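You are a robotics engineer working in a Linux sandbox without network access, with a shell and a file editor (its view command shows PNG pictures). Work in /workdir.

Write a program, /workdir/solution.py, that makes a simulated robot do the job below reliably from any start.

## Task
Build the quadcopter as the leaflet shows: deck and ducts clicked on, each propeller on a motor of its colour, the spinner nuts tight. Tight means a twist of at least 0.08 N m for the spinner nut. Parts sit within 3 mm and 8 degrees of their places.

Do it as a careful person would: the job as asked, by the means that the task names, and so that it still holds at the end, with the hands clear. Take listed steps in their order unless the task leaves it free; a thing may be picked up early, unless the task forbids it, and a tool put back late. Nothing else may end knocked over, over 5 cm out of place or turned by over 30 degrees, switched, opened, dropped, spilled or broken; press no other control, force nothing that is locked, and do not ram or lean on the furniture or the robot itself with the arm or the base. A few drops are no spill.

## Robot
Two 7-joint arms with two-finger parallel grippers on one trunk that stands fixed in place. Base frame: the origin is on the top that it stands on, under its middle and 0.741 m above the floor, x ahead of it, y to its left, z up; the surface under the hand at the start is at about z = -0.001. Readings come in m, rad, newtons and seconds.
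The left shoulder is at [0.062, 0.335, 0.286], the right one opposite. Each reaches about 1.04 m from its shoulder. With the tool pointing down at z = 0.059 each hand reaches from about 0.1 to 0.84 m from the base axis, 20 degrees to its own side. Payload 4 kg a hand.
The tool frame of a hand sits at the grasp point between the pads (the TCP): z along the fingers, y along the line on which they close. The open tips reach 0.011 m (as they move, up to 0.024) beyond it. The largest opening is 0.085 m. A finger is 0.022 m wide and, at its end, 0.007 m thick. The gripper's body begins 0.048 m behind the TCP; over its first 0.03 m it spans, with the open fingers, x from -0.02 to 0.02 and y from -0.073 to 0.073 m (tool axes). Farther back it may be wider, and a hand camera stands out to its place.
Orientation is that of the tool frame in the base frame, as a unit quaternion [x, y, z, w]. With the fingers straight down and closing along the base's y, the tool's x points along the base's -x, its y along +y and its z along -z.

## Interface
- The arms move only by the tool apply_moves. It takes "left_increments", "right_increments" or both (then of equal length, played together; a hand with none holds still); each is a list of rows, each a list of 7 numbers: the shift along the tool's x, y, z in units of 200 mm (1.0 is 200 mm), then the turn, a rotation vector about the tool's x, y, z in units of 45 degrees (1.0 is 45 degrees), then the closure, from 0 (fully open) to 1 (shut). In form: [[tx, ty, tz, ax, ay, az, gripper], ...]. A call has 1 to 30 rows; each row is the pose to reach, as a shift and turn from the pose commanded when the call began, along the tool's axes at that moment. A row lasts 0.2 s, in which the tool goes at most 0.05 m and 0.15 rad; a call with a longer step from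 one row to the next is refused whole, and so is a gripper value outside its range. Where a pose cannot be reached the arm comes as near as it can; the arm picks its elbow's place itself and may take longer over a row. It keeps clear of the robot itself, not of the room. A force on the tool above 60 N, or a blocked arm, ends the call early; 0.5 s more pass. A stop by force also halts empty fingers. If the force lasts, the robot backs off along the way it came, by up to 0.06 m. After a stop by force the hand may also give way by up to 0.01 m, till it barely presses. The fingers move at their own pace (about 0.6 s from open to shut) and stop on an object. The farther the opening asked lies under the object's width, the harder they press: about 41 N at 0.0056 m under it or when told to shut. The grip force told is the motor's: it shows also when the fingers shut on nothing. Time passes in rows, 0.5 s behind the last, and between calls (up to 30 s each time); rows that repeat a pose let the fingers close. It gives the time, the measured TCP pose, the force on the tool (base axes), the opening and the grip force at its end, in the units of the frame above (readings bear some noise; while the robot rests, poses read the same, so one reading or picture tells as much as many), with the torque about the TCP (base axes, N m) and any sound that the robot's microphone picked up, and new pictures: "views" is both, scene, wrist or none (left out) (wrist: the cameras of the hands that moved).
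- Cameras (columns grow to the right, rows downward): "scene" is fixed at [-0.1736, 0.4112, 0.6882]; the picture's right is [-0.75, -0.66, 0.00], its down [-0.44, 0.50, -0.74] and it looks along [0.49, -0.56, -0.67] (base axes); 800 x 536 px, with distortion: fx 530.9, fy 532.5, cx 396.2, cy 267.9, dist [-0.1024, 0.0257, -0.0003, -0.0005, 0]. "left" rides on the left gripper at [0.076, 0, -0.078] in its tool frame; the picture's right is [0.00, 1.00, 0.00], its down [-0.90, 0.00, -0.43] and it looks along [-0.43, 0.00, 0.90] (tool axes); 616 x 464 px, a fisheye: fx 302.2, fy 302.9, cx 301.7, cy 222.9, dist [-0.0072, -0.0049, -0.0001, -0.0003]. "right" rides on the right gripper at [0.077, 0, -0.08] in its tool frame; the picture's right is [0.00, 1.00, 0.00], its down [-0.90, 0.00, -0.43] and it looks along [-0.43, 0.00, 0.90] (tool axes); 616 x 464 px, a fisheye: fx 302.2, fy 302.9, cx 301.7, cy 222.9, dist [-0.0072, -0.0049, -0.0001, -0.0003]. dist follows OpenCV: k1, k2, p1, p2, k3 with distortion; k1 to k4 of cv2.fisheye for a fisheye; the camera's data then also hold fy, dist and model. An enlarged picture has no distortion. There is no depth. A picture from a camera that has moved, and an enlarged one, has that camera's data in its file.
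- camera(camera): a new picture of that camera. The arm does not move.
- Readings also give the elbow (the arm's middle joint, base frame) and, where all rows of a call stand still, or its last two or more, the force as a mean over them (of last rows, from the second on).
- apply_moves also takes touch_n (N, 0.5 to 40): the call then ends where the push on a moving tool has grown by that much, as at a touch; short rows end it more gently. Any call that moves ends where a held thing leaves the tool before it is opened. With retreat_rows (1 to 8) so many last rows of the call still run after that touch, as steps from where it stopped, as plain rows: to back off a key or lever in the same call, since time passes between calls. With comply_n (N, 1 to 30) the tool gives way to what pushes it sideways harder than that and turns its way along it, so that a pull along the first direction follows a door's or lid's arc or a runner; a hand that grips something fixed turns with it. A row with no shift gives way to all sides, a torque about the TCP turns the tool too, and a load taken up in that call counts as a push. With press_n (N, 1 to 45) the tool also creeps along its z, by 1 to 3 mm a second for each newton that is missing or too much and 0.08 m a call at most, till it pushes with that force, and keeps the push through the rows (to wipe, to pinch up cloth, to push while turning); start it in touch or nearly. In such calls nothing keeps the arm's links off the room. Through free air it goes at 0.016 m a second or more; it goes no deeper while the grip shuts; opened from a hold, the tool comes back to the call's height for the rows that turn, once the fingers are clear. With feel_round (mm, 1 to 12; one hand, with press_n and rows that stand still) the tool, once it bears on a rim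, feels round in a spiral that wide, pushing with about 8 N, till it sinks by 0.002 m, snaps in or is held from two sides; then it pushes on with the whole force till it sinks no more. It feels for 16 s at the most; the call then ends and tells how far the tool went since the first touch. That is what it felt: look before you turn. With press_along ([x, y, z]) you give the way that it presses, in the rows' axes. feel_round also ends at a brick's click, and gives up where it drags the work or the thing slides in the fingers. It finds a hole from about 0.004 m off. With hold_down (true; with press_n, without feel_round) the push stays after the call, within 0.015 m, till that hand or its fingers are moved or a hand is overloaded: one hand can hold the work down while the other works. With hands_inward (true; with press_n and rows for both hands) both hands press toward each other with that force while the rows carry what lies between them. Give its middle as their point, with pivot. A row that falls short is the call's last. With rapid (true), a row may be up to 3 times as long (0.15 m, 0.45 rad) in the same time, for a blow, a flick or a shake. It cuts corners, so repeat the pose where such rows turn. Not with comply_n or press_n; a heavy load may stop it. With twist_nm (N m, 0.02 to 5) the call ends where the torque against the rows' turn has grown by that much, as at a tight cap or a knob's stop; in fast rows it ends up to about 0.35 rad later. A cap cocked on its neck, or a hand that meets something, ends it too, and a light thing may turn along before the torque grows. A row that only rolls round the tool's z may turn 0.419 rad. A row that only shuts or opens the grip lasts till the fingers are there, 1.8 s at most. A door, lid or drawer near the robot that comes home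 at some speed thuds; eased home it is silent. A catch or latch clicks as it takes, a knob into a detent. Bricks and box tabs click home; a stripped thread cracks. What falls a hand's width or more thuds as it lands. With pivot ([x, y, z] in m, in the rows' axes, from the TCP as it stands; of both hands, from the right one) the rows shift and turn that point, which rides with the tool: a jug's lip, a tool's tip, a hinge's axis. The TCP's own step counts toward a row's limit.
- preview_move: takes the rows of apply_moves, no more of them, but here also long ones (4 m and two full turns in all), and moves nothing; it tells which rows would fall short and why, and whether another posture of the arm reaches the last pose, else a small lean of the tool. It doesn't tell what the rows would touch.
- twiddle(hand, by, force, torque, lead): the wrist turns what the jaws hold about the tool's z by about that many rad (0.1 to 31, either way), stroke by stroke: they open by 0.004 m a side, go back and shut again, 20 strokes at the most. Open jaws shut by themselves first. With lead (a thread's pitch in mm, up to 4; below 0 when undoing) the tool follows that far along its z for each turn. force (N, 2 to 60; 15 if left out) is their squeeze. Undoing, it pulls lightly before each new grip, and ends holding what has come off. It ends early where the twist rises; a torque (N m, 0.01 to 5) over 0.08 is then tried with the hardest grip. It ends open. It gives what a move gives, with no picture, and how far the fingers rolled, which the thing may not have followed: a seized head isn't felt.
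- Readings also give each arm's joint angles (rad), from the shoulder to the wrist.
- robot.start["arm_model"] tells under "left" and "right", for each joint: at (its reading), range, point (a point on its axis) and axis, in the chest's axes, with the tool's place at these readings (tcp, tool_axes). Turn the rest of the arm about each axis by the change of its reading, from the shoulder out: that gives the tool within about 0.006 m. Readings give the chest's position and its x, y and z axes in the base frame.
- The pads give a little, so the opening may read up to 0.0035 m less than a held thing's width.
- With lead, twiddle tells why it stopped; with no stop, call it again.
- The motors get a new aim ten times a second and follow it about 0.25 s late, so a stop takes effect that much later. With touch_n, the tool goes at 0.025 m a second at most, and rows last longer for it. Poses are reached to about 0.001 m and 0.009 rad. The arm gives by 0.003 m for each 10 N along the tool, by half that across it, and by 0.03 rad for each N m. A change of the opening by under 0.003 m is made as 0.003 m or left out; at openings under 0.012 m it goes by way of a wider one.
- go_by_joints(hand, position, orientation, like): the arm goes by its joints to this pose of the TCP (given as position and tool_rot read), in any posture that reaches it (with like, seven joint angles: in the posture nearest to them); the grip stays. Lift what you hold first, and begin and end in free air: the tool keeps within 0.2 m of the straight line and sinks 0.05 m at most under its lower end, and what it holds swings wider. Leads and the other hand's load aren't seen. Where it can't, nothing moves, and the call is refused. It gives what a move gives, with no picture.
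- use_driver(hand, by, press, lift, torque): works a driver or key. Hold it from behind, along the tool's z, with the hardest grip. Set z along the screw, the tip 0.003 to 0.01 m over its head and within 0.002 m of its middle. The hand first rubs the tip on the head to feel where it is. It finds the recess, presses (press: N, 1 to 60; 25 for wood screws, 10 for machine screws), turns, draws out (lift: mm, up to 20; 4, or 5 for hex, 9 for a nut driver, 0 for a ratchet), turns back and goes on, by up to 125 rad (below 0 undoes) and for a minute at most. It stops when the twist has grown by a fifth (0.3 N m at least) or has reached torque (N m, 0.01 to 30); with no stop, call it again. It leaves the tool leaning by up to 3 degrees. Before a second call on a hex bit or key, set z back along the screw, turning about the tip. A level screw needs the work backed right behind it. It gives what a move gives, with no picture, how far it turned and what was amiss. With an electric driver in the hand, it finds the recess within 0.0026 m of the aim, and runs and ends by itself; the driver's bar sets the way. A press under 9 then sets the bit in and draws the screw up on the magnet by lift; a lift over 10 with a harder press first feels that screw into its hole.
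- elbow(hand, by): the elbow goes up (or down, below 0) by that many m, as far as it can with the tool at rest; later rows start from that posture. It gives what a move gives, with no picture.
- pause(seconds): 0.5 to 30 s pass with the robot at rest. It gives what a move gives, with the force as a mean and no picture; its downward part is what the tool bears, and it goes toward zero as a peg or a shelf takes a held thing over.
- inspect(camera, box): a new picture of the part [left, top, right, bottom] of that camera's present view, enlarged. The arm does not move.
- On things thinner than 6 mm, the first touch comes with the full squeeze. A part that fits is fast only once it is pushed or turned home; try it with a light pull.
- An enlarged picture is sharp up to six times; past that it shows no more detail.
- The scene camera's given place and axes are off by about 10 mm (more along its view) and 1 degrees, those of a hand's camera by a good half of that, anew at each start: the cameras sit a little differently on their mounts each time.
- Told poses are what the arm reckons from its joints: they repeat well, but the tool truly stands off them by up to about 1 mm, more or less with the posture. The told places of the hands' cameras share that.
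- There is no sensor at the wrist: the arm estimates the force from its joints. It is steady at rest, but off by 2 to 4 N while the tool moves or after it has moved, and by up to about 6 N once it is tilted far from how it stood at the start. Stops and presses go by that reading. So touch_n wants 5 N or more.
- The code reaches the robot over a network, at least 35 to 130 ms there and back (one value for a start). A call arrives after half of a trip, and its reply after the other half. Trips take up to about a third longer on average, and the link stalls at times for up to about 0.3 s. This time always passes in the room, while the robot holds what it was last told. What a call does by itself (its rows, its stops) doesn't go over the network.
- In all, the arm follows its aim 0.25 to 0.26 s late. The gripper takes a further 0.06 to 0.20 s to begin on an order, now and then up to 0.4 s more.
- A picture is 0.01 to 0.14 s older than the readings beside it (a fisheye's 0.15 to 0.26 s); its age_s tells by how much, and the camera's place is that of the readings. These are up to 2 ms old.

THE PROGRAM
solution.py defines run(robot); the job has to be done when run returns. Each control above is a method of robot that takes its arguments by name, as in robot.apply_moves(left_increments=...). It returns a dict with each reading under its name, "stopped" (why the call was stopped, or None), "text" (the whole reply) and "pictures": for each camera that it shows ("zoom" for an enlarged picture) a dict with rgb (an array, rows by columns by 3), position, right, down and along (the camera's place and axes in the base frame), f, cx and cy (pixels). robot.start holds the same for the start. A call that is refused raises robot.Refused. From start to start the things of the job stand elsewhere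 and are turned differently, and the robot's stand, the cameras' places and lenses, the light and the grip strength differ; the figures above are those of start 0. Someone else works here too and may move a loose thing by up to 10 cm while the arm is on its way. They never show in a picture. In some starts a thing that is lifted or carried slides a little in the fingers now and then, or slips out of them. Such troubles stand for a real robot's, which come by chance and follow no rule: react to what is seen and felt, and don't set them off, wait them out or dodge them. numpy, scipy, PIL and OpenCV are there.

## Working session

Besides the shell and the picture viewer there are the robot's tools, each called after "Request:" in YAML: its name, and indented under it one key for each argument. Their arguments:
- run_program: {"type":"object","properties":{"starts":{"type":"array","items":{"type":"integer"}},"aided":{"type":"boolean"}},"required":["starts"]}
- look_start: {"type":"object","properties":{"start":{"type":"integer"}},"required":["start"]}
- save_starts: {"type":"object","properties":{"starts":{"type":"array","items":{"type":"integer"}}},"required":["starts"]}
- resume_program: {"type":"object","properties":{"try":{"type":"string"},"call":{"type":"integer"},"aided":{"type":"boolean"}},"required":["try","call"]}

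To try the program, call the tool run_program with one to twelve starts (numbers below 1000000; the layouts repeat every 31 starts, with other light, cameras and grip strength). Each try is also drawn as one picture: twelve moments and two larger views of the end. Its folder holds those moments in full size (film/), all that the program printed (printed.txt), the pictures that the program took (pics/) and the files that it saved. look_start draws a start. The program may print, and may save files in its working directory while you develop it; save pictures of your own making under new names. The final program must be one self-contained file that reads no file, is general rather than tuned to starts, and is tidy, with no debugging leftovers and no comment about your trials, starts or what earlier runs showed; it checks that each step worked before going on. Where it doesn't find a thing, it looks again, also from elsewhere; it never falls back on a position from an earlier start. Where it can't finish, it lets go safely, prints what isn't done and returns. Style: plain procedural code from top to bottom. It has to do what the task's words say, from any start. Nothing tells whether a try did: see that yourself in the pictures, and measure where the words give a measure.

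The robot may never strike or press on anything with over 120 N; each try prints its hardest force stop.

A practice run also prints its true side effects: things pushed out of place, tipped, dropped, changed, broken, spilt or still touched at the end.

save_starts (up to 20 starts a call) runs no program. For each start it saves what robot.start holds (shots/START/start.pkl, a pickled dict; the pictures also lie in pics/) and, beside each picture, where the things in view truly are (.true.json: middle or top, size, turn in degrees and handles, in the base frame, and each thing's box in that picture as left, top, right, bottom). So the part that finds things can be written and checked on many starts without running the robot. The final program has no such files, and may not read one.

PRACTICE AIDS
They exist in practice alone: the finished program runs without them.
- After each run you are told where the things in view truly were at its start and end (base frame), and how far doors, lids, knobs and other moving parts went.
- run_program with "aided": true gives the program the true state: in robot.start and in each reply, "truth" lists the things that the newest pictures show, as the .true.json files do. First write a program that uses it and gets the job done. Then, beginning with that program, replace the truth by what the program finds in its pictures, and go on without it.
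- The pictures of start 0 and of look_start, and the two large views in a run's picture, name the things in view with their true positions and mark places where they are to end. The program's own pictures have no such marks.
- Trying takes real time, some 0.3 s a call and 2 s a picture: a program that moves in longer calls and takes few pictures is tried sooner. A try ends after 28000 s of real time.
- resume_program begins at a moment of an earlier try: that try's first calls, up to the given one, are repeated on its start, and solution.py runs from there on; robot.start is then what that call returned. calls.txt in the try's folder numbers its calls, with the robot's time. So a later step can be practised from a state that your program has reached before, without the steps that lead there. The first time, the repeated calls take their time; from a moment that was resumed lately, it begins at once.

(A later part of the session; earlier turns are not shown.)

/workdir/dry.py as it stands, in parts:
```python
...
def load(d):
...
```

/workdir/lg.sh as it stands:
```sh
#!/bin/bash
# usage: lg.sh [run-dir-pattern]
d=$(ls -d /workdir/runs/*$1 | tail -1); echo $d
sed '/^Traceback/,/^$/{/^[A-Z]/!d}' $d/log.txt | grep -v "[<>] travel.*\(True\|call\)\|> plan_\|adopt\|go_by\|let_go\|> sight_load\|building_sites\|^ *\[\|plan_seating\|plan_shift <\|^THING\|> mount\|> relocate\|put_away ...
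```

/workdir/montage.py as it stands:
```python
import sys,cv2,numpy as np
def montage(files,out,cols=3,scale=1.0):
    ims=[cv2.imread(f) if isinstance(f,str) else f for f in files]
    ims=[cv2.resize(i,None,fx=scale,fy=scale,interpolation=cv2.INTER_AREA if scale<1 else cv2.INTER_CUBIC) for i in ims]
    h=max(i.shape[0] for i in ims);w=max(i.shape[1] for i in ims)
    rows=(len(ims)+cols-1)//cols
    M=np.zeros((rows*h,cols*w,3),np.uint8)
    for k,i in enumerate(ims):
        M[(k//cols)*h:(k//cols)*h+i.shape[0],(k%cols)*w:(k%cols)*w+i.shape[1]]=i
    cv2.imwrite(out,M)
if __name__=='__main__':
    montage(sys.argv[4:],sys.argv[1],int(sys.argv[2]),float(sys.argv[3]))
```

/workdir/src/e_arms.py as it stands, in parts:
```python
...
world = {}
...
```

View /workdir/runs/042_start77/map.png

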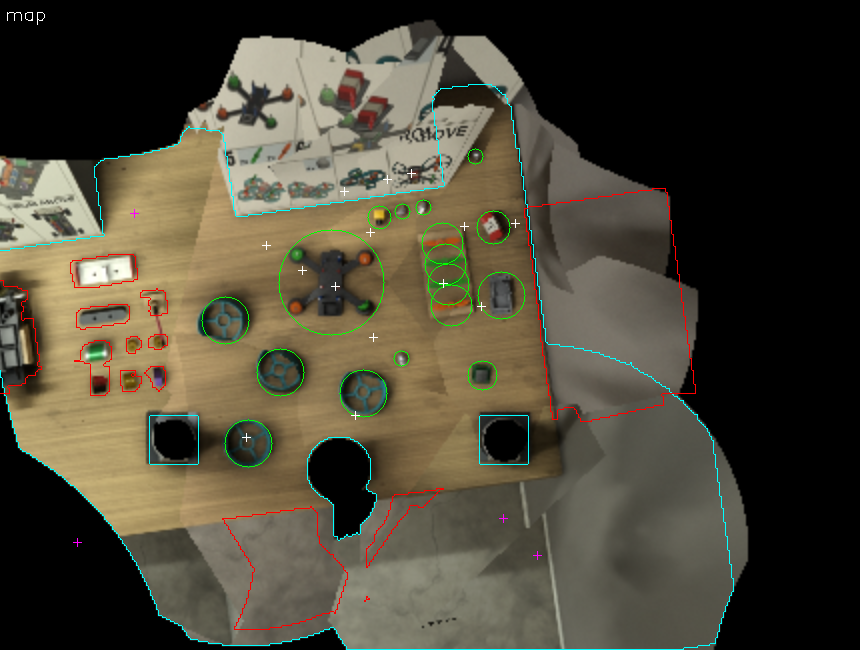

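```bash
cd /workdir && cat src/d_vision.py; cat src/f_measure.py
```

```text
# ---------------------------------------------------------------- pictures

def project(view, points):
    local = (points - view["pose"][:3, 3]) @ view["pose"][:3, :3]
    x, y, z = local[..., 0], local[..., 1], local[..., 2]
    if view.get("model") == "fisheye":
        r = np.hypot(x, y) + 1e-9
        theta = np.arctan2(r, z)
        scale = theta * np.polyval([*view["dist"][::-1], 1], np.minimum(theta, 1.5) ** 2) / r
    else:
        scale = 1 / np.maximum(z, 1e-3)
    return np.stack([view["cx"] + view["f"] * x * scale, view["cy"] + view.get("fy", view["f"]) * y * scale], -1)


def in_picture(view, pixels, margin=0):
    rows, columns = view["rgb"].shape[:2]
    return ((pixels >= margin) & (pixels <= np.array([columns, rows]) - 1 - margin)).all(-1)


def sample(image, pixels):
    """The image at a two-dimensional array of pixels."""
    return cv2.remap(image, np.clip(pixels, -9, 9999).astype(np.float32), None, cv2.INTER_LINEAR,
                     borderMode=cv2.BORDER_REPLICATE)


def edge_offsets(view, points, normals, reach):
    """How far along its normal each contour sample finds an edge, and how clear that edge is (0 to 1)."""
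    rays = points - view["pose"][:3, 3]
    pixel = np.median(np.linalg.norm(rays, axis=1)) / view["f"]
    step = max(0.7 * pixel, reach / 12)
    count = int(np.ceil(reach / step)) + 3
    offsets = np.arange(-count, count + 1) * step
    image = cv2.GaussianBlur(view["rgb"].astype(np.float32), (0, 0), max(0.8, 0.7 * step / pixel))
    line = points[:, None] + offsets[None, :, None] * normals[:, None]
    along = np.cross(normals, unit(rays))[:, None]
    profile = sum(sample(image, project(view, line + k * along)) for k in (-0.3, 0, 0.3)) / 3 + 14
    change = (profile[:, 2:] - profile[:, :-2]) / ndimage.uniform_filter1d(profile, 15, axis=1)[:, 1:-1]
    light = change.mean(2, keepdims=True)
    strength = np.sqrt(light[..., 0] ** 2 + 3 * ((change - light) ** 2).sum(2))
    before, middle, after, offsets = strength[:, :-2], strength[:, 1:-1], strength[:, 2:], offsets[2:-2]
    clear = middle ** 2 / (middle ** 2 + 0.06 ** 2) * (middle > before) * (middle >= after)
    best = np.arange(len(points)), (clear * np.sqrt(middle) * np.exp(-(offsets / reach) ** 2)).argmax(1)
    fine = 0.5 * (before - after)[best] / np.minimum((before + after - 2 * middle)[best], -1e-6)
    return offsets[best[1]] + step * np.clip(fine, -0.5, 0.5), clear[best]


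def chroma(rgb):
    level = np.log(cv2.GaussianBlur(rgb.astype(np.float32), (0, 0), 0.9) + 4)
    return level[..., [0, 2]] - level[..., [1]]


def colour_mask(view, colour):
    if "masks" not in view:
        a, b = np.moveaxis(chroma(view["rgb"]) - np.float32(view["cast"]), 2, 0)
        hue, depth = (np.degrees(np.arctan2(-b, a)) + 60) % 360 - 60, np.hypot(a, b)
        warm, stray = 0.45 * a - 0.89 * b, np.abs(0.89 * a + 0.45 * b)
        lit = cv2.blur(view["rgb"].max(2), (3, 3)) > 16
        masks = {name: lit & (hue > low) & (hue < high) & (depth > least) for name, (low, high, least) in HUES.items()}
        masks["grey"] = (warm < 0.26) & (depth < 0.33)
        masks["wood"] = lit & (warm > 0.29) & (warm < 0.85) & (stray < 0.14)
        view["masks"] = {name: mask.astype(np.uint8) * 255 for name, mask in masks.items()}
    return view["masks"][colour]


def visible_patches(model, pose, view, others=()):
    """The places where a part should show its colour; a mirror shows that of the table where it looks down."""
    eye = view["pose"][:3, 3]
    points, normals = apply(pose, model["patches"][:, :3]), model["patches"][:, 3:6] @ pose[:3, :3].T
    rays = unit(eye - points)
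    facing = (rays * normals).sum(1)
    seen = (facing > 0.35) & (normals[:, 2] > -0.2) & in_picture(view, project(view, points))
    if model["mirror"]:
        seen &= 2 * facing * normals[:, 2] - rays[:, 2] > 0.3
    seen[seen] = ~hidden((points + 0.5 * normals)[seen], eye, [(model, pose), *others, *view["bodies"]])
    return points[seen], model["patches"][seen, 6].astype(int)


def colour_match(view, points, colours):
    """The share of the patches that show their colour, middling if there are none; points holds a row of places for each trial."""
    total = np.full(len(points), 0.3)
    for index in set(colours):
        total += sample(colour_mask(view, COLOURS[index]), project(view, points[:, colours == index])).sum(1) / 255
    return total / (len(colours) + 0.5)


def label_seen(model, pose, view, others):
    """1 if a part's top shows its printed label, -1 if it is blank or the underside shows paper, and else 0."""
    if model["label"] is None:
        return 0
    eye = view["pose"][:3, 3]
    facing = unit(eye - apply(pose, model["label"].mean((0, 1)) / 2)) @ pose[:3, 2]
    points = apply(pose, model["label"] * [1, 1, facing > 0])
    pixels = project(view, points)
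    seen = in_picture(view, pixels).ravel() & ~hidden(points.reshape(-1, 3), eye, [*others, *view["bodies"]])
    if abs(facing) < 0.4 or seen.mean() < 0.8:
        return 0
    if facing < 0:
        return -int(sample(colour_mask(view, "grey"), pixels).mean() > 127)
    light = sample(view["rgb"], pixels).max(2) + 4.0
    return 1 if np.percentile((light / ndimage.grey_closing(light, 7)).ravel()[seen], 10) < 0.8 else -1


def edge_directions(view, blur):
    """A picture of the edges' doubled direction, widened by blur pixels so that near misses still score."""
    level = cv2.GaussianBlur(np.log(view["rgb"].astype(np.float32) + 14), (0, 0), blur)
    light = level.mean(2, keepdims=True)
    level = 0.58 * light + 1.7 * (level - light)
    gx, gy = (cv2.Sobel(level, -1, *order) * (2.5 * blur / 8) for order in ((1, 0), (0, 1)))
    xx, yy, xy = (gx * gx).sum(2), (gy * gy).sum(2), (gx * gy).sum(2)
    peak = cv2.dilate(xx + yy, np.ones((2 * int(2 * blur) + 1,) * 2, np.uint8))
    return (np.stack([xx - yy, 2 * xy], -1) / (np.sqrt(peak * (xx + yy)) + 0.12 ** 2)[..., None]).astype(np.float32)


def search(model, guesses, view, reach, step, axes=(X, Y), others=(), keep=3, taken=()):
    """Slides each guess over a grid along two axes and returns the poses that suit the picture best.

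    Poses that would cover one of the taken places in the picture are left out.
    """
    pixel = np.linalg.norm(guesses[0][:3, 3] - view["pose"][:3, 3]) / view["f"]
    directions = edge_directions(view, max(1.0, 0.55 * step / pixel))
    ticks = np.arange(-np.ceil(reach / step), np.ceil(reach / step) + 1) * step
    grid = np.array([a * axes[0] + b * axes[1] for a in ticks for b in ticks if np.hypot(a, b) <= reach + step])[:, None]
    found = []
    for guess in guesses:
        points, normals = contours(model, guess, view, others)
        if len(points) < 12:
            continue
        stride = len(points) // 160 + 1
        points, normals = points[::stride], normals[::stride]
        nx, ny = unit(project(view, points + normals) - project(view, points)).T
        seen = sample(directions, project(view, points + grid))
        score = np.maximum(seen[..., 0] * (nx * nx - ny * ny) + seen[..., 1] * 2 * nx * ny, 0).mean(1)
        patches, colours = visible_patches(model, guess, view, others)
        score += 0.6 * colour_match(view, patches + grid, colours)
        for place in taken:
            score[np.linalg.norm(project(view, guess[:3, 3] + grid[:, 0]) - project(view, place), axis=1) * pixel < 7] = 0
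        found.append((score.max(), shift(*grid[score.argmax(), 0]) @ guess))
    best = []
    for _, pose in sorted(found, key=lambda entry: -entry[0]):
        if all(gap(pose, other)[0] > 4 or gap(pose, other)[1] > 20 * DEG for other in best):
            best.append(pose)
        if len(best) == keep:
            break
    return best


def fit(model, pose, view, spread, axes=HERE, others=(), reaches=(1.5, 0.9, 0.55, 0.35)):
    """Draws the model onto the edges in a picture. Spread is how far (mm, then degrees) it is expected to move.

    Returns the pose, the shares of the edges and of the colours that agree, and what the picture alone tells.
    """
    first = pose
    basis = np.kron(np.eye(2), axes[:3, :3])
    prior = basis @ np.diag((np.array(spread) * [1, 1, 1, DEG, DEG, DEG]) ** -2.0) @ basis.T
    for reach in reaches:
        points, normals = contours(model, pose, view, others)
        if len(points) < 12:
            return {"pose": first, "edges": 0.0, "colours": 0.0, "score": 0.0, "certainty": np.zeros((6, 6))}
        scale = max(reach, 2.2 * np.median(np.linalg.norm(points - view["pose"][:3, 3], axis=1)) / view["f"])
        offsets, clear = edge_offsets(view, points, normals, scale)
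        rows = np.hstack([normals, np.cross(points - pose[:3, 3], normals)])
        back = np.r_[first[:3, 3] - pose[:3, 3], rotvec_of(first @ inverse(pose))]
        motion = np.zeros(6)
        for softness in (1, 0.7, 0.5, 0.4, 0.4, 0.4):
            weights = clear / (1 + ((offsets - rows @ motion) / (softness * scale)) ** 2) ** 2 / (0.12 + 0.25 * scale) ** 2
            certainty = rows.T @ (rows * weights[:, None])
            motion = np.linalg.solve(certainty + prior, rows.T @ (weights * offsets) + prior @ back)
        pose = nudged(pose, motion)
    edges = np.mean((clear > 0.3) * np.exp(-((offsets - rows @ motion) / (0.8 * scale)) ** 2))
    patches, wanted = visible_patches(model, pose, view, others)
    colours, label = colour_match(view, patches[None], wanted)[0], label_seen(model, pose, view, others)
    return {"pose": pose, "edges": edges * (label >= 0), "colours": colours, "certainty": certainty,
            "score": (edges * min(1.0, 0.3 + colours) + 0.15 * label) * (label >= 0)}


def best_fit(model, poses, view, spread, **more):
    fits = [fit(model, pose, view, spread, **more) for pose in poses]
    return max(fits, key=lambda result: result["score"], default={"score": 0.0, "edges": 0.0, "colours": 0.0})



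# ---------------------------------------------------------------- measuring

def gripper_model(opening):
    """What the gripper hides from its camera."""
    model, half, tip = new_model(), opening / 2, tip_reach(opening)
    for side in (-1, 1):
        add_solid(model, shift(0, side * (half + 3.5)), 23.4, 8.2, 0, tip - 40, tip + 0.7)
        add_solid(model, shift(0, side * (half + 9)), 20, 12, 0, tip - 40, tip - 1)
        add_solid(model, shift(0, side * (half + 36)), 30, 72, 0, -80, tip - 33)
    add_solid(model, HERE, 60, 90, 0, -200, -52)
    return finished(model)


def camera_at(hand, tool):
    """The hand's camera as it would stand with the tool at a pose."""
    arm = world["arms"][hand]
    return {**arm["lens"], "pose": tool @ arm["mount"] @ arm["error"], "bodies": [(gripper_model(opening_of(hand)), tool)]}


def balance(hand, picture):
    """Learns how far a camera's colours are off, from the picture that shows most of the wooden top before the robot."""
    arm, camera = world["arms"][hand], camera_at(hand, tool_pose(hand))
    cells = CELLS[(np.abs(CELLS - [275, 0, 0]) < [175, 260, 1]).all(2)]
    cells = cells[in_picture(camera, project(camera, cells), 20) & ~hidden(cells, camera["pose"][:3, 3], camera["bodies"])]
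    if len(cells) > arm["wood"]:
        arm.update(wood=len(cells), cast=np.median(sample(chroma(picture["rgb"]), project(camera, cells)[None])[0], 0) - WOOD)


def new_view(hand, box=None):
    """A picture from the hand's camera, or of a box in its view. Pictures come late, so the hand must not have stirred."""
    arm, robot, tool = world["arms"][hand], world["robot"], tool_pose(hand)
    for _ in range(4):
        reply = note(robot.camera(camera=hand) if box is None else robot.inspect(camera=hand, box=box))
        picture = reply["pictures"][hand if box is None else "zoom"]
        told = told_pose(picture)
        before, tool = tool, told @ inverse(arm["mount"])
        if gap(before, tool)[0] < 0.8:
            break
        note(robot.pause(seconds=0.5))
    if arm["load"]:
        move_thing(arm["load"][0], tool @ arm["load"][1])
    return {**picture, "hand": hand, "told": told, "tool": tool, "pose": told @ arm["error"], "cast": arm["cast"],
            "bodies": [(gripper_model(opening_of(hand)), tool)]}


def close_up(hand, points, margin):
    """An enlarged picture of some points in the room and a margin round them."""
    camera = camera_at(hand, tool_pose(hand))
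    rows, columns = camera["rgb"].shape[:2]
    pixels = project(camera, np.atleast_2d(points))
    margin *= camera["f"] / np.linalg.norm(np.atleast_2d(points) - camera["pose"][:3, 3], axis=1).min()
    half = int(np.clip(np.ptp(pixels, axis=0).max() / 2 + margin, 45, 190))
    u, v = (int(value) for value in np.clip((pixels.min(0) + pixels.max(0)) / 2, half, [columns - half, 0.86 * rows - half]))
    return new_view(hand, [u - half, v - half, u + half, v + half])


def portrait(hand, model, pose, margin):
    """An enlarged picture of what the hand's camera should see of a part."""
    points = contours(model, pose, camera_at(hand, tool_pose(hand)))[0]
    return close_up(hand, points if len(points) else pose[:3, 3], margin)


def things_of(name, *states):
    return [thing for thing in world["things"] if name in (None, thing["kind"]) and (not states or thing["state"] in states)]


def move_thing(thing, pose):
    """Notes a new pose; what sits on the frame goes with it."""
    thing["pose"] = pose
    for part in world["things"]:
        if thing["kind"] == "frame" and part["state"] == "seated":
            part["pose"] = pose @ part["on_frame"]


def model_of(name):
    """The model to look for; that of the frame includes the parts that sit on it."""
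    model = KINDS[name]["model"]
    for thing in world["things"]:
        if name == "frame" and thing["state"] == "seated":
            part, at = KINDS[thing["kind"]]["model"], thing["on_frame"]
            model = {**model, "solids": model["solids"] + [(solid[0] @ inverse(at), *solid[1:]) for solid in part["solids"]]}
            for key, ways in (("edges", (3, 6)), ("limbs", (3,)), ("patches", (3,))):
                rows = part[key].copy()
                rows[:, :3] = apply(at, rows[:, :3])
                for k in ways:
                    rows[:, k:k + 3] = rows[:, k:k + 3] @ at[:3, :3].T
                model[key] = np.vstack([model[key], rows])
    return model


def neighbours(thing, place):
    """The other parts that may hide some of a thing at a place."""
    reach = KINDS[thing["kind"]]["radius"] + 70
    return [(KINDS[other["kind"]]["model"], other["pose"]) for other in world["things"]
            if other is not thing and other["state"] != "lost" and (thing["kind"], other["state"]) != ("frame", "seated")
            and np.linalg.norm(middle_of(other) - place) < reach + KINDS[other["kind"]]["radius"]]


def turned(name, pose, rotvec):
    """The pose turned about the part's middle."""
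    middle = apply(pose, KINDS[name]["height"] / 2 * Z)
    return shift(*middle) @ turn(rotvec) @ shift(*-middle) @ pose


def at_rest(name, pose, table):
    """The nearest pose in which the part lies flat on the table or its holder; None if it lies askew."""
    for rest in KINDS[name]["rests"]:
        flat = turn(Z * yaw_of(pose @ inverse(rest))) @ rest
        flat[:3, 3] = *pose[:2, 3], table + rest[2, 3]
        distance, angle = gap(flat, pose)
        if distance < 5 and angle < 7 * DEG:
            return flat
    return None


def has_fallen(name, spot):
    """Whether a part of this kind has slipped from a hand, or been tipped over, near enough to have come to a spot."""
    return any(fallen == name and np.linalg.norm((place - spot)[:2]) < (2000 if name == "nut" else 250) for fallen, place in world["falls"])


def agrees(found, least=0.52):
    return found["edges"] > least and found["edges"] + found["colours"] / 3 > 0.74


def loosened(name, found, view, others):
    """The fit as it is, or a clearly better one close by in which the part lies on or against something."""
    model, dice, best = KINDS[name]["model"], world["dice"], found
    for _ in range(25 if 0.35 < found["score"] < 0.85 else 0):
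        ray = unit(best["pose"][:3, 3] - view["pose"][:3, 3])
        start = shift(*dice.normal(0, 7) * ray + dice.normal(0, 1, 3)) @ turned(name, best["pose"], dice.normal(0, 0.12, 3))
        trial = fit(model, start, view, (8, 8, 8, 12, 12, 8), others=others, reaches=(3, 2, 1.5, 0.9, 0.55, 0.35))
        sunk = apply(trial["pose"], model["edges"][:, :3])[:, 2].min() < world["arms"][view["hand"]]["table"] - 2.5
        if trial["score"] > max(best["score"], found["score"] + 0.08, 0.7) and not sunk:
            best = trial
    return best


def sight(hand, thing, reach):
    """Measures a resting part anew, up to reach from where it was; False if it is not there."""
    name = thing["kind"]
    model = model_of(name)
    view, others = portrait(hand, model, thing["pose"], reach + 3), neighbours(thing, middle_of(thing))
    flat = at_rest(name, thing["pose"], world["arms"][hand]["table"])
    pose, spread = (thing["pose"], (4, 4, 2, 6, 6, 8)) if flat is None else (flat, (4, 4, 0.3, 0.1, 0.1, 8))
    step = 1.5 / KINDS[name]["radius"]
    guesses = [turned(name, pose, Z * k * step) for k in range(-5, 6)]
    found = fit(model, pose, view, spread, others=others)
    if found["edges"] < 0.65 or gap(found["pose"], pose)[0] > 1.2:
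        starts = search(model, guesses, view, reach, 1.2, others=others)
        found = best_fit(model, starts + [pose], view, spread, others=others)
    if has_fallen(name, middle_of(thing)):
        found = loosened(name, found, view, others)
    if agrees(found):
        move_thing(thing, found["pose"])
    return agrees(found)


def sight_load(hand):
    """Measures how a part sits in the hand; False if it is not there."""
    arm = world["arms"][hand]
    thing, held = arm["load"]
    name = thing["kind"]
    model = model_of(name)
    view = portrait(hand, model, tool_pose(hand) @ held, 8)
    tool, pose, others = view["tool"], thing["pose"], neighbours(thing, middle_of(thing))
    found = fit(model, pose, view, (1.5, 0.5, 0.3, 1, 2, 4), axes=tool, others=others)
    if found["edges"] < 0.68 or gap(found["pose"], pose)[0] > 1.2:
        most = {"orange": 20, "green": 20, "duct": 44}.get(name, 0)
        for pitches, margin in (([0], 0.0), ([-20, -15, -10, -5, 5, 10, 15, 20], 0.05)):
            guesses = [turned(name, shift(*z * tool[:3, 2]) @ pose @ turn(Z * roll * DEG), pitch * DEG * tool[:3, 1])
                       for pitch in pitches for z in (-2, 0, 2, 4, 6) for roll in range(-most, most + 1, 4)]
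            starts = search(model, guesses, view, 6, 1.0, axes=(tool[:3, 0], tool[:3, 1] / 4), others=others)
            slid = best_fit(model, starts + [pose], view, (2, 0.5, 1.5, 1, 5, 4), axes=tool, others=others)
            found = slid if slid["score"] > found["score"] + margin else found
    if agrees(found):
        arm["load"] = thing, inverse(tool) @ found["pose"]
        move_thing(thing, found["pose"])
    return agrees(found)


def solve_mount(hand, sightings, pose):
    """The error of the camera's mount and the flat pose of a part that reconcile several sightings of it."""
    def error_of(values):
        return shift(*values[:3]) @ turn(values[3:6] / 200)

    def pose_of(values):
        return shift(*values[6:9]) @ turn(Z * values[9] / 200)

    def misfit(values):
        rows = [values[:6] / [5, 5, 5, 2, 2, 2]]
        for view, found in sightings:
            seen = view["told"] @ error_of(values) @ inverse(view["pose"]) @ found["pose"]
            doubt = 4 * np.linalg.inv(found["certainty"] + 1e-6 * np.eye(6)) + np.diag([0.15] * 3 + [0.002] * 3) ** 2
            difference = np.r_[seen[:3, 3] - values[6:9], rotvec_of(seen @ inverse(pose_of(values)))]
            rows.append(np.linalg.solve(np.linalg.cholesky(doubt), difference))
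        return np.hstack(rows)

    solution = least_squares(misfit, np.r_[np.zeros(6), pose[:3, 3], 200 * yaw_of(pose)], loss="soft_l1", f_scale=2)
    return error_of(solution.x), pose_of(solution.x), np.abs(solution.fun).max()


def calibrate(hand, thing):
    """Learns how the hand's camera sits on its mount, and the table's height, by looking at one part from all sides."""
    arm, name, sightings, mounts = world["arms"][hand], thing["kind"], [], []
    middle, model = middle_of(thing), model_of(name)
    bearing = np.arctan2(*(middle - shoulder_of(hand))[1::-1])
    stands = [shift(*middle) @ pointing(bearing + yaw * DEG, tilt * DEG) @ shift(-aside, 0, -height) for yaw, tilt, aside, height in
              ((0, 0, 30, 190), (115, 0, 0, 75), (0, 0, 0, 75), (-115, 0, 0, 75), (-90, -18, 0, 85), (-90, 25, 0, 85),
               (0, 25, 0, 85), (0, -18, 0, 85))]
    stands = [stand for stand in stands if clear_posture(hand, [stand], 85, berth=10) is not None][:6]
    if len(stands) < 5 or not park(other_hand(hand)):
        return False
    pose, error = thing["pose"], arm["error"]
    for stand in stands:
        if travel(hand, stand):
            view = close_up(hand, middle_of(thing, pose), KINDS[name]["radius"] + 24)
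            view["pose"] = view["told"] @ error
            guesses = [shift(0, 0, z) @ turned(name, pose, Z * a * DEG) for a in (-3, 0, 3) for z in (-9, 0, 9)]
            starts = search(model, guesses, view, 28, 2, keep=1)
            found = best_fit(model, starts, view, (8, 8, 8, 2, 2, 8), reaches=(3, 1.5, 0.9, 0.55, 0.35))
            if not agrees(found):
                thing["state"] = "lost"
                return False
            sightings.append((view, found))
            mounts.append(inverse(tool_pose(hand)) @ view["told"])
            error, pose, worst = solve_mount(hand, sightings, pose)
    if len(sightings) < 5 or worst > 8:
        return False
    mount = shift(*np.mean(mounts, 0)[:3, 3]) @ turn(np.mean([rotvec_of(mount) for mount in mounts], 0))
    arm.update(error=error, mount=mount, table=pose[2, 3], calibrated=True)
    world["table"] = np.mean([arm["table"] for arm in world["arms"].values() if arm["calibrated"]])
    return True
```

```bash
cd /workdir && ls runs/042_start77/pics/*left.png | head -12; python3 montage.py tmp/m.png 3 0.6 $(ls runs/042_start77/pics/*left.png | head -6)
```

```text
runs/042_start77/pics/000_left.png
runs/042_start77/pics/063_left.png
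runs/042_start77/pics/068_left.png
runs/042_start77/pics/076_left.png
runs/042_start77/pics/080_left.png
```

View /workdir/tmp/m.png

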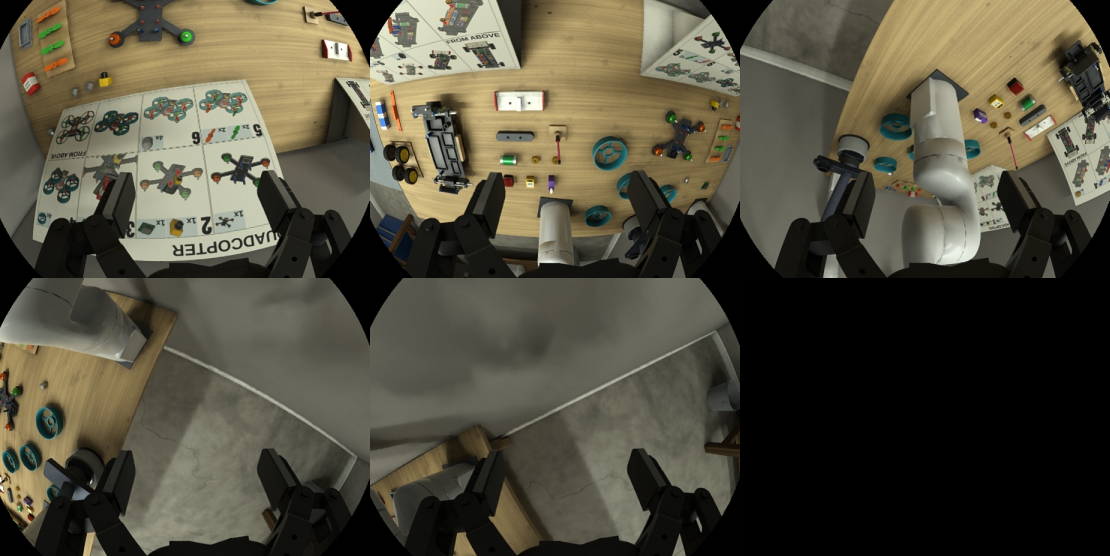

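```bash
cd /workdir && cat off.py getview.py | head -70; grep -n "WOOD\|HUES" src/*.py; python3 - <<'E'
import pickle
w=pickle.load(open('runs/042_start77/world.pkl','rb'))
for h,a in w['arms'].items(): print(h,a['cast'],a['wood'])
E
```

```text
import pickle,glob,json,sys,time
exec(''.join(open(f).read() for f in sorted(glob.glob('/workdir/src/*.py'))))
class FakeRobot:
    class Refused(Exception):pass
    def __init__(s,n): s.start=pickle.load(open(f'/workdir/shots/{n}/start.pkl','rb'))
NAMES = {'orange propeller': 'orange', 'small camera': 'camera', 'quadcopter frame': 'frame', 'spinner nut': 'nut', 'flight battery': 'battery',
          'flight board': 'board', 'propeller duct': 'duct', 'battery deck': 'deck', 'green propeller': 'green'}
np.set_printoptions(suppress=True, precision=2, linewidth=170)
def truth_pose(t):
    k = NAMES[t['name']]; c = 1000 * np.array(t['centre']); foot = 1000 * t['foot_top_z'][0]
    p = shift(c[0], c[1], foot) @ turn(Z * t['yaw'] * DEG)
    if k == 'nut' and t['tilt'] > 45: p = p @ KINDS['nut']['rests'][0]
    if k == 'camera': p = p @ shift(0, 5.5, 0)
    return k, p
def truth(n):
    out={}
    for f in glob.glob(f'/workdir/shots/{n}/pics/*.true.json'):
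        for t in json.load(open(f))['things']: out[(t['name'],tuple(t['centre']))]=t
    return list(out.values())
def ps(p): return f"{p[:3,3]} yaw {yaw_of(p)/DEG:.1f} tilt {np.degrees(np.arccos(np.clip(p[2,2],-1,1))):.1f}"
exec(open('/workdir/off.py').read())
import re,os
_T={}
def thumbs(d):
    if d not in _T:
        c=f'{d}/thumbs.pkl'
        if not os.path.exists(c):
            fs=sorted(glob.glob(d+'/pics/*_zoom.png')); pickle.dump((fs,np.array([cv2.resize(255*(cv2.imread(f,cv2.IMREAD_REDUCED_COLOR_4)/255.)**.7,(24,24),interpolation=cv2.INTER_AREA)[2:].ravel() for f in fs],np.float32)),open(c,'wb'))
        _T[d]=pickle.load(open(c,'rb'))
    return _T[d]
def load_world(d):
    world.clear(); world.update(pickle.load(open(d+'/world.pkl','rb'))); world['falls']=[]; world['leeway']=0; world['dice']=np.random.default_rng(0); world['fixtures'][0]=(stand_model(),HERE)
def views_of(d,n):
    fs,T=thumbs(d); t=cv2.resize(cv2.imread(f'{d}/f{n:03d}.jpg'),(24,24),interpolation=cv2.INTER_AREA)[2:].ravel(); f=fs[np.abs(T-t).mean(1).argmin()]
    j=json.load(open(f[:-3]+'json')); j['rgb']=cv2.imread(f)[:,:,::-1].copy(); told=told_pose(j)
    return [{**j,'hand':h,'told':told,'pose':told@e,'tool':told@inverse(a['mount']),'cast':a['cast'],'bodies':[]} for h,a in world['arms'].items() for e in (a['error'],HERE)]
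src/c_parts.py:4:HUES = {"red": (-15, 30, 0.55), "orange": (38, 70, 0.9), "yellow": (72, 98, 0.85), "green": (108, 140, 0.6),
src/c_parts.py:6:COLOURS = [*HUES, "grey", "wood"]
src/c_parts.py:7:WOOD = np.array([0.19, -0.38])
src/d_vision.py:59:        masks = {name: lit & (hue > low) & (hue < high) & (depth > least) for name, (low, high, least) in HUES.items()}
src/f_measure.py:28:        arm.update(wood=len(cells), cast=np.median(sample(chroma(picture["rgb"]), project(camera, cells)[None])[0], 0) - WOOD)
left [-0.15406163  0.1911933 ] 11135
right [-0.01652627 -0.0033423 ] 10575
```

```bash
cd /workdir && python3 - <<'E'
import pickle,glob,numpy as np
np.set_printoptions(precision=3,suppress=True)
C=[]
for f in sorted(glob.glob('runs/0[2-4]*/world.pkl')):
    try: w=pickle.load(open(f,'rb'))
    except Exception as e: continue
    for h,a in w['arms'].items():
        C.append(a['cast'])
        if np.abs(a['cast']).max()>0.07: print(f,h,a['cast'],a['wood'])
C=np.array(C); print(len(C),C.mean(0),C.std(0),np.percentile(C,[1,5,50,95,99],axis=0))
E
cat src/c_parts.py | head -12
```

```text
# ---------------------------------------------------------------- the kit

HUES = {"red": (-15, 30, 0.55), "orange": (38, 70, 0.9), "yellow": (72, 98, 0.85), "green": (108, 140, 0.6),
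        "board": (128, 168, 0.28), "teal": (166, 205, 0.3), "blue": (208, 265, 0.3)}
COLOURS = [*HUES, "grey", "wood"]
WOOD = np.array([0.19, -0.38])
HERE = np.eye(4)
MOTORS = [(68, 50, "orange"), (-68, 50, "green"), (-68, -50, "orange"), (68, -50, "green")]


def frame_model():Traceback (most recent call last):
  File "<stdin>", line 9, in <module>
KeyError: 'wood'
```

```bash
cd /workdir && bash lg.sh 042_start87 | cut -c1-200 | awk '!s[$0]++' | sed -n 171,330p
```

```text
 > calibrate left <duct loose [ 127.23 -219.84 -3.41] yaw 55.5 tilt 0.1> [call 129 t 227.7]
 > calibrate left <duct loose [ 262.76 -243.54 -3.64] yaw 41.0 tilt 0.0> [call 129 t 227.7]
 > calibrate left <frame loose [ 166.84 -550.6 -3.57] yaw -113.7 tilt 0.1> [call 129 t 227.7]
 > calibrate left <deck loose [-146.38 -584.1 -3.48] yaw 82.1 tilt 0.1> [call 129 t 227.7]
 > sweep 1.2 False [call 129 t 227.7]
< survey None (272.5s)
TIME 227.7 calls 129 real 273
ARM left False [0. 0. 0.] [0. 0. 0.] 0.0
ARM right True [ 1.07 3.33 -5.39] [19.54 -1.73 8.61] -3.44
ROOM {'front': -139, 'right': -836, 'back': 661} -14.25
==== ADVANCE ['camera', 'board'] call 129
> clear_away <board loose [ -29.14 -619.95 -3.55] yaw 50.4 tilt 0.0> [call 129 t 227.7]
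 > take_hold <board loose [ -29.14 -619.95 -3.55] yaw 50.4 tilt 0.0> <plan right w22 o38.0 cost 1.78 hold [ 0. 0. 29.47] yaw 180.0 tilt 180.0 target [ 440. -224. -3.44] yaw -159.6 tilt 0.0> [call 129 
 fit 70 board e0.54 c0.45 NO [ -30.61 -622.13 -3.62] yaw 50.4 tilt 0.0 moved [-0.27 0.22 -0.18]
 fit 71 board e0.78 c0.29 ok [ -29.85 -621.19 -3.52] yaw 50.4 tilt 0.0 moved [ 0.95 0.43 -0.08]
 recognise right board [ -29.14 -619.95 3.45] False 0.4s
 < take_hold False (7.0s)
 < relocate False (7.0s)
< clear_away False (9.5s)
==== ADVANCE ['camera', 'board'] call 134
> find_lost [call 134 t 240.4]
 > look_round <board lost [ -29.14 -619.95 -3.55] yaw 50.4 tilt 0.0> [call 134 t 240.4]
 > look_at [ -29.14 -619.95 -3.44] 230 -1.0177630792645127 [call 134 t 240.4]
 fit 72 board e0.92 c0.78 ok [ -29.56 -620.73 -3.41] yaw 50.4 tilt 0.0 moved [ 0.82 -0.33 0.02]
 recognise right board [ -30.38 -622.03 3.56] True 0.2s
 > sweep -0.4310158377791715 False [call 138 t 244.7]
> clear_away <board loose [ -29.56 -620.73 -3.41] yaw 50.4 tilt 0.0> [call 138 t 244.7]
 > take_hold <board loose [ -29.56 -620.73 -3.41] yaw 50.4 tilt 0.0> <plan right w21.6 o37.6 cost 1.97 hold [ 0. -0. 29.49] yaw -90.0 tilt 180.0 target [ 440. -224. -3.44] yaw 110.4 tilt 0.0> [call 13
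 fit 73 board e0.86 c0.78 ok [ -29.65 -621.19 -3.71] yaw 50.4 tilt 0.0 moved [-0.09 -0.45 -0.27]
 fit 74 board e0.85 c0.67 ok [ -29.6 -621.38 -3.63] yaw 50.4 tilt 0.0 moved [ 0.05 -0.2 -0.19]
 #145 {'touch_n': 7} pos [ -29.8 -621.6 25.5] F [-1.5, -3.1, 1.8] open 0.0375 0.0 []
 < take_hold True (8.8s)
 > lift right [call 146 t 261.8]
 < lift True (2.3s)
 > set_down right [ 440. -224. -3.44] yaw 110.4 tilt 0.0 [call 147 t 264.9]
 fit 75 board e0.84 c0.69 ok [ 439.77 -223.62 31.92] yaw 110.7 tilt 0.6 moved [-0.1 -0.02 -0.21]
 < sight_load True held [-0.09 -0.02 29.43] yaw -90.1 tilt 179.4 (1.3s)
 #154 {'touch_n': 8} pos [ 440.2 -223.9 32. ] F [0.3, -1.6, 0.6] open 0.022 35.5 []
 #155 {'touch_n': 7} pos [ 440.5 -223.8 26.3] F [0.2, -1.1, 0.3] open 0.022 35.9 []
 fit 76 board e0.85 c0.81 ok [ 439.94 -223.77 -3.63] yaw 110.8 tilt 0.0 moved [-0.06 0.23 -0.19]
 < set_down True (18.6s)
 < relocate True (29.7s)
< clear_away True (31.5s)
==== ADVANCE ['camera', 'board'] call 158
> clear_away <battery loose [ 39.17 -678.65 -3.54] yaw 80.9 tilt 0.0> [call 158 t 284.7]
 > take_hold <battery loose [ 39.17 -678.65 -3.54] yaw 80.9 tilt 0.0> <plan right w30 o46.0 cost 1.47 hold [ 0. -0. 26.94] yaw -90.0 tilt 180.0 target [ 536. -224. -3.44] yaw -159.1 tilt 0.0> [call 15
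 fit 77 battery e0.75 c0.99 ok [ 38.72 -680.56 -3.4 ] yaw 81.2 tilt 0.0 moved [-0.45 0.49 0.04]
 fit 78 battery e0.77 c0.87 ok [ 39.03 -679.57 -3.37] yaw 80.9 tilt 0.1 moved [0.31 0.99 0.07]
 #168 {'touch_n': 7} pos [ 38.9 -679.4 23.3] F [-0.7, -0.5, -0.2] open 0.046 0.0 []
 < take_hold True (13.3s)
 > lift right [call 169 t 307.6]
 < lift True (2.2s)
 > set_down right [ 536. -224. -3.44] yaw -159.1 tilt 0.0 [call 170 t 310.7]
 fit 79 battery e0.75 c0.99 ok [ 535.28 -224.31 31.85] yaw -159.2 tilt 0.3 moved [-0.42 -0.06 -0.31]
 < sight_load True held [ 0.28 -0.41 27.08] yaw -89.7 tilt 179.6 (0.8s)
 #178 {'touch_n': 8} pos [ 536.3 -224.4 29.6] F [-1.4, -1.8, 1.2] open 0.03 35.7 []
 #179 {'touch_n': 7} pos [ 536.1 -224.3 23.8] F [-0.6, -2.6, 0.4] open 0.03 36.0 []
 fit 80 battery e0.68 c0.99 ok [ 535.82 -223.95 -3.52] yaw -158.8 tilt 0.1 moved [-0.18 0.05 -0.08]
 < set_down True (18.7s)
 < relocate True (34.1s)
< clear_away True (38.1s)
==== ADVANCE ['camera', 'board'] call 182
 > take_hold <frame loose [ 166.84 -550.6 -3.57] yaw -113.7 tilt 0.1> <plan right w44 o60.0 cost 2.14 hold [ 0. 2.67 25.15] yaw 90.0 tilt 170.0 target [ -20. -660. -3.44] yaw 156.3 tilt 0.0> [call 182
 fit 81 frame e0.84 c0.92 ok [ 167.43 -551.36 -3.39] yaw -113.6 tilt 0.1 moved [ 0.59 -0.76 0.04]
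 fit 82 frame e0.84 c0.90 ok [ 167.18 -551.14 -3.23] yaw -113.7 tilt 0.1 moved [-0.26 0.21 0.21]
 #191 {'touch_n': 7} pos [ 169.6 -552.1 22.2] F [0.3, -2.3, 1.7] open 0.06 0.0 []
 < take_hold True (12.0s)
 > lift right [call 192 t 349.8]
 < lift True (2.6s)
 > set_down right [ -20. -660. -3.44] yaw 156.3 tilt 0.0 [call 193 t 353.0]
 fit 83 frame e0.80 c0.77 ok [ -19.56 -660.29 32.36] yaw 156.3 tilt 0.3 moved [ 0.2 0.05 -0.12]
 < sight_load True held [ 1.95 -0.16 25.7 ] yaw 90.0 tilt 169.9 (1.5s)
 #199 {'touch_n': 8} pos [ -20.9 -662.2 28.2] F [-0.5, -1.1, -1.2] open 0.044 35.9 []
 #200 {'touch_n': 7} pos [ -20.9 -662.3 22.5] F [1.3, -0.7, -0.7] open 0.044 36.0 []
 fit 84 frame e0.79 c0.72 ok [ -19.68 -659.85 -3.64] yaw 156.3 tilt 0.1 moved [ 0.32 0.15 -0.21]
 < set_down True (13.7s)
< relocate True (28.3s)
==== ADVANCE ['camera', 'board'] call 203
 > take_hold <camera loose [ 84.74 -836.98 -3.49] yaw -58.7 tilt 0.0> <plan right w19 o35.0 cost 4.22 hold [ 0. 4.41 38.12] yaw 90.0 tilt 160.0 target [ 0. -51.3 12.3] yaw 0.0 tilt 0.0> [call 203 t 36
 fit 85 camera e0.90 c0.96 ok [ 84.97 -837.49 -3.34] yaw -58.6 tilt 0.0 moved [ 0.22 -0.5 0.1 ]
 fit 86 camera e0.90 c0.85 ok [ 85.45 -836.41 -3.38] yaw -58.5 tilt 0.0 moved [0.48 1.08 0.05]
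 #212 {'touch_n': 7} pos [ 89.3 -834.2 34.8] F [-1.7, -0.6, 2.9] open 0.0352 0.1 []
 < take_hold True (10.3s)
 > lift right [call 213 t 385.0]
 > insert right [ 0. -51.3 12.3] yaw 0.0 tilt 0.0 [call 214 t 388.2]
 SWING right delta [-0.54 -0.17 -0.03 0.18 -0.5 0.39 -1.68] max 1.68 time 3.2 joint err 0.921 pose err 
 < travel False (3.3s)
 < insert False (3.3s)
< mount False (16.4s)
==== ADVANCE ['board', 'camera'] call 217
> find_lost [call 217 t 393.7]
 > look_round <camera lost [ 9.01 -735.73 105.11] yaw -120.2 tilt 0.2> [call 217 t 393.7]
 > look_at [ 9. -735.69 -3.44] 230 -1.8559727034977562 [call 217 t 393.7]
 fit 87 camera e0.12 c0.08 NO [ 5.88 -737.46 105.29] yaw -134.8 tilt 6.7 moved [ 0.49 -1.74 0.18]
 fit 88 camera e0.66 c0.96 NO [ -44.72 -704.71 51.42] yaw -113.7 tilt 176.2 moved [ 0.35 -1.23 -5.14]
 recognise right camera [ 9. -735.69 16.56] {'askew': True} False 704.7s
 > look_at [ 9. -735.69 -3.44] 310 -0.3060623467794754 [call 222 t 402.6]
 fit 89 camera e0.63 c0.57 ok [-238.31 -749.47 -3.45] yaw 157.5 tilt 0.0 moved [ 0.63 -0.21 -0.01]
 recognise right camera [-241.44 -744.26 10.56] True 0.4s
 > sweep -1.9984949250162376 False [call 226 t 439.5]
 > look_at [-238.31 -749.47 -3.44] 130 [call 226 t 439.5]
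 fit 90 camera e0.54 c0.57 NO [-242.97 -744.79 -3.43] yaw -114.3 tilt 0.0 moved [0.4 0.13 0. ]
 recognise right camera [-243.37 -742.42 10.56] False 0.7s
 > look_at [-168.36 -706.53 -3.44] 310 -1.9984949250162376 [call 231 t 447.7]
 fit 91 camera e0.62 c0.68 ok [-243.83 -744.32 -3.44] yaw 155.5 tilt 0.0 moved [-0.28 -0.31 0. ]
 recognise right camera [-243.55 -741.51 10.56] True 0.6s
 > look_at [-243.83 -744.32 -3.44] 130 [call 236 t 460.0]
 fit 92 camera e0.55 c0.77 NO [-244.98 -745.36 -3.44] yaw 155.7 tilt 0.0 moved [ 0.12 0.55 -0.01]
 recognise right camera [-243.85 -743.41 10.56] False 0.7s
 > look_at [ 229.14 -807.5 -3.44] 310 -1.9984949250162376 [call 240 t 467.1]
 > look_at [ 283.3 -594.27 -3.44] 310 -1.9984949250162376 [call 244 t 479.6]
 > look_at [-114.21 -493.31 -3.44] 310 -1.9984949250162376 [call 247 t 483.1]
 fit 93 camera e0.67 c0.74 ok [-241.29 -738.41 -3.43] yaw -23.9 tilt 0.0 moved [0.5 0.7 0. ]
 recognise right camera [-241.79 -735.36 10.56] True 0.3s
 > look_at [-241.3 -738.41 -3.44] 130 [call 251 t 487.9]
 fit 94 camera e0.58 c0.86 ok [-245.74 -748.16 -3.45] yaw 156.0 tilt 0.0 moved [ 0.51 -0.06 -0.01]
 recognise right camera [-243.75 -744.35 10.56] True 0.4s
 > take_hold <board loose [ 439.94 -223.77 -3.63] yaw 110.8 tilt 0.0> <plan right w21.6 o37.6 cost 1.50 hold [ 0. -0. 29.49] yaw -90.0 tilt 180.0 target [ 0. 4. 16.2] yaw 180.0 tilt 0.0> [call 255 t 4
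 fit 95 board e0.81 c0.80 ok [ 440.21 -223.71 -3.65] yaw 110.8 tilt 0.0 moved [ 0.27 0.06 -0.21]
 fit 96 board e0.85 c0.65 ok [ 439.99 -224.11 -3.53] yaw 110.8 tilt 0.0 moved [-0.23 -0.39 -0.1 ]
 #265 {'touch_n': 7} pos [ 439.7 -224. 25.8] F [0.0, -1.6, 1.5] open 0.0375 0.0 []
 < take_hold True (10.7s)
 > lift right [call 266 t 520.5]
 < lift True (2.1s)
 > insert right [ 0. 4. 16.2] yaw 180.0 tilt 0.0 [call 267 t 523.7]
 fit 97 board e0.86 c0.55 ok [ -21.38 -663.97 72.1 ] yaw -23.8 tilt 0.8 moved [-0.05 -0.14 -0.18]
 < sight_load True held [ 0.26 -0.01 29.71] yaw -90.0 tilt 179.2 (0.7s)
 fit 98 frame e0.81 c0.96 ok [ -20.16 -659.84 -3.36] yaw 156.4 tilt 0.1 moved [-0.48 0.01 0.08]
 fit 99 board e0.84 c0.60 ok [ -21.64 -663.1 25.31] yaw -23.8 tilt 0.4 moved [-0.02 0.01 -0.1 ]
 < sight_load True held [ 0.25 0.01 29.81] yaw -89.9 tilt 179.1 (0.8s)
 fit 100 frame e0.83 c0.91 ok [ -20.07 -660.14 -3.3 ] yaw 156.4 tilt 0.1 moved [ 0.1 -0.3 0.14]
 #278 {'touch_n': 12} pos [ -22.1 -664. 42.2] F [0.0, -0.5, 3.0] open 0.022 35.8 []
 fit 101 frame e0.83 c0.88 ok [ -20.16 -660.29 -3.39] yaw 156.3 tilt 0.1 moved [-0.09 -0.15 0.05]
 fit 102 board e0.83 c0.43 ok [ -22.07 -663.64 12.63] yaw -23.7 tilt 0.2 moved [ 0.03 0.04 -0.06]
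 < sight_load True held [ 0.2 0. 29.87] yaw -90.0 tilt 179.1 (1.0s)
 < insert True (18.0s)
 fit 103 frame e0.81 c0.89 ok [ -20.25 -660.17 -3.45] yaw 156.4 tilt 0.1 moved [-0.1 0.12 -0.01]
 fit 104 board e0.87 c0.34 ok [ -22.21 -663.83 12.72] yaw -23.9 tilt 2.4 moved [-0.37 0.02 -0.03]
 SEAT board 0.37616430014981916 [-0.35 -0.13 -0.03] yaw -0.2 tilt 2.4
 < make_fast True (3.3s)
< mount True (34.1s)
==== ADVANCE ['camera'] call 284
 > take_hold <camera loose [-245.74 -748.16 -3.45] yaw 156.0 tilt 0.0> <plan right w19 o35.0 cost 2.99 hold [ 0. -1.87 29.63] yaw -90.0 tilt 170.0 target [ 216. -624. -3.44] yaw 36.0 tilt 0.0> [call 2
 fit 105 camera e0.33 c0.35 NO [-242.73 -737.8 -3.41] yaw 144.9 tilt 0.0 moved [ 0.6 -0.43 0.03]
 fit 106 camera e0.36 c0.67 NO [-241.32 -739. -3.42] yaw -19.5 tilt 0.0 moved [-0.59 -0.85 0.02]
 recognise right camera [-245.73 -748.16 10.55] False 0.9s
 < take_hold False (8.6s)
< relocate False (8.6s)
==== ADVANCE ['camera'] call 289
> find_lost [call 289 t 560.3]
 > look_round <camera lost [-245.74 -748.16 -3.45] yaw 156.0 tilt 0.0> [call 289 t 560.3]
 > look_at [-245.73 -748.16 -3.44] 230 1.6458826303203877 [call 289 t 560.3]
 SWING right delta [-0.07 -0.14 0.28 0.14 1.27 -0.47 0.43] max 1.27 time 4.1 joint err 0.205 pose err 
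 fit 107 camera e0.49 c0.72 NO [-241.4 -737.51 -3.42] yaw -23.9 tilt 0.0 moved [0.11 0.41 0.02]
 recognise right camera [-244.01 -744.17 10.56] False 0.4s
 > look_at [-245.73 -748.16 -3.44] 310 -1.7031983216345261 [call 296 t 577.9]
 fit 108 camera e0.43 c0.62 NO [-245.71 -741.1 -3.44] yaw 69.2 tilt 0.0 moved [-0.52 0.93 0. ]
 recognise right camera [-243.94 -739.53 10.56] False 0.4s
 > look_at [-245.73 -748.16 -3.44] 150 0.4450455234817441 [call 303 t 596.0]
 fit 109 camera e0.38 c0.64 NO [-242.48 -735.11 -3.44] yaw -24.4 tilt 0.0 moved [-0.11 0.97 -0. ]
```

```bash
cd /workdir && bash lg.sh 042_start87 | cut -c1-200 | awk '!s[$0]++' | sed -n 331,380p; grep -n "#21[4-7] " runs/042_start87/log.txt | cut -c1-400;  python3 montage.py tmp/m.png 4 0.5 runs/042_start87/f0{86,88,89,90,92,94}.jpg runs/042_start87/f1{00,03,05,09,12,13}.jpg
```

```text
 recognise right camera [-243.62 -742.34 10.56] False 0.3s
 > sweep 0.034997836737709065 False [call 307 t 610.3]
 > look_at [-168.36 -706.54 -3.44] 310 0.034997836737709065 [call 307 t 610.3]
 fit 110 camera e0.76 c0.68 ok [-240.93 -736.7 -3.43] yaw -24.6 tilt 0.0 moved [0.05 0.02 0.01]
 recognise right camera [-244.73 -744.22 10.56] True 0.3s
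 > look_at [-240.93 -736.72 -3.44] 130 [call 311 t 621.4]
 fit 111 camera e0.56 c0.86 NO [-245.56 -747.84 -3.45] yaw 155.7 tilt 0.0 moved [ 0.46 -0.55 -0.01]
 recognise right camera [-243.52 -743.54 10.56] False 0.4s
 > look_at [ 229.14 -807.5 -3.44] 310 0.034997836737709065 [call 315 t 627.2]
 > look_at [ 283.3 -594.27 -3.44] 310 0.034997836737709065 [call 320 t 636.6]
 > look_at [-114.21 -493.31 -3.44] 310 0.034997836737709065 [call 323 t 640.2]
 > look_at [ -60.05 -280.08 -3.44] 310 0.034997836737709065 [call 326 t 645.0]
 SWING right delta [ 0.65 0.12 -0.24 -0.1 0.23 -0.18 -0.08] max 0.65 time 2.1 joint err 0.158 pose err [0.35 0. ]
 > look_at [ 337.45 -381.04 -3.44] 310 0.034997836737709065 [call 331 t 660.0]
 > look_at [ 391.61 -167.8 -3.44] 310 0.034997836737709065 [call 336 t 673.6]
 > look_at [ -6.32 -66.75 -3.44] 310 0.034997836737709065 [call 339 t 677.5]
 > look_at [ -77.9 -673.14 -3.4 ] 200 0.10913924390341245 [call 342 t 684.2]
 SWING right delta [-1.56 0.26 0.01 -0.11 0.14 -0.14 -0.76] max 1.56 time 5.6 joint err 0.322 pose err 
 fit 112 camera e0.50 c0.68 NO [-238.13 -738.91 -3.44] yaw -119.2 tilt 0.0 moved [ 0.19 -0.24 -0. ]
 recognise right camera [-242.07 -743.67 10.56] False 0.6s
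 fit 113 camera e0.76 c0.73 ok [ -34.56 -668.37 5.53] yaw 4.3 tilt 61.1 moved [ 1.99 -0.03 -2.84]
 recognise right camera [ -77.9 -673.14 16.6 ] {'askew': True} True 384.6s
< plan_shift None (0.1s)
> make_room [{'kind': 'camera', 'pose': array([[ 0.8 , -0.52, 0.3 , -34.56],
 > clear_away <camera loose [ -34.56 -668.37 5.53] yaw 4.3 tilt 61.1> [call 348 t 696.0]
 < plan_shift None (0.1s)
 < relocate False (0.0s)
 < clear_away False (0.2s)
< make_room True (0.5s)
==== ADVANCE ['camera'] call 348
< make_room True (0.6s)
< plan_shift None (0.2s)
< make_room True (0.7s)
 SWING right delta [ 1.13 -0.17 0.05 -0.42 -0.01 0.41 0.02] max 1.13 time 3.4 joint err 0.102 pose err [0.41 0. ]
TIME 734.2 calls 350 real 1725
ROOM {'front': -140, 'right': -836, 'back': 661} -14.25
435:      #216 go_by_joints  pos [  12.9 -737.9  143.4] F [0.2, -1.8, 1.0] M [0.06, -0.05, -0.08] open 0.0067 0.0 STOP ['stopped (right hand): the held thing left the tool; the commanded pose is now the measured one']
```

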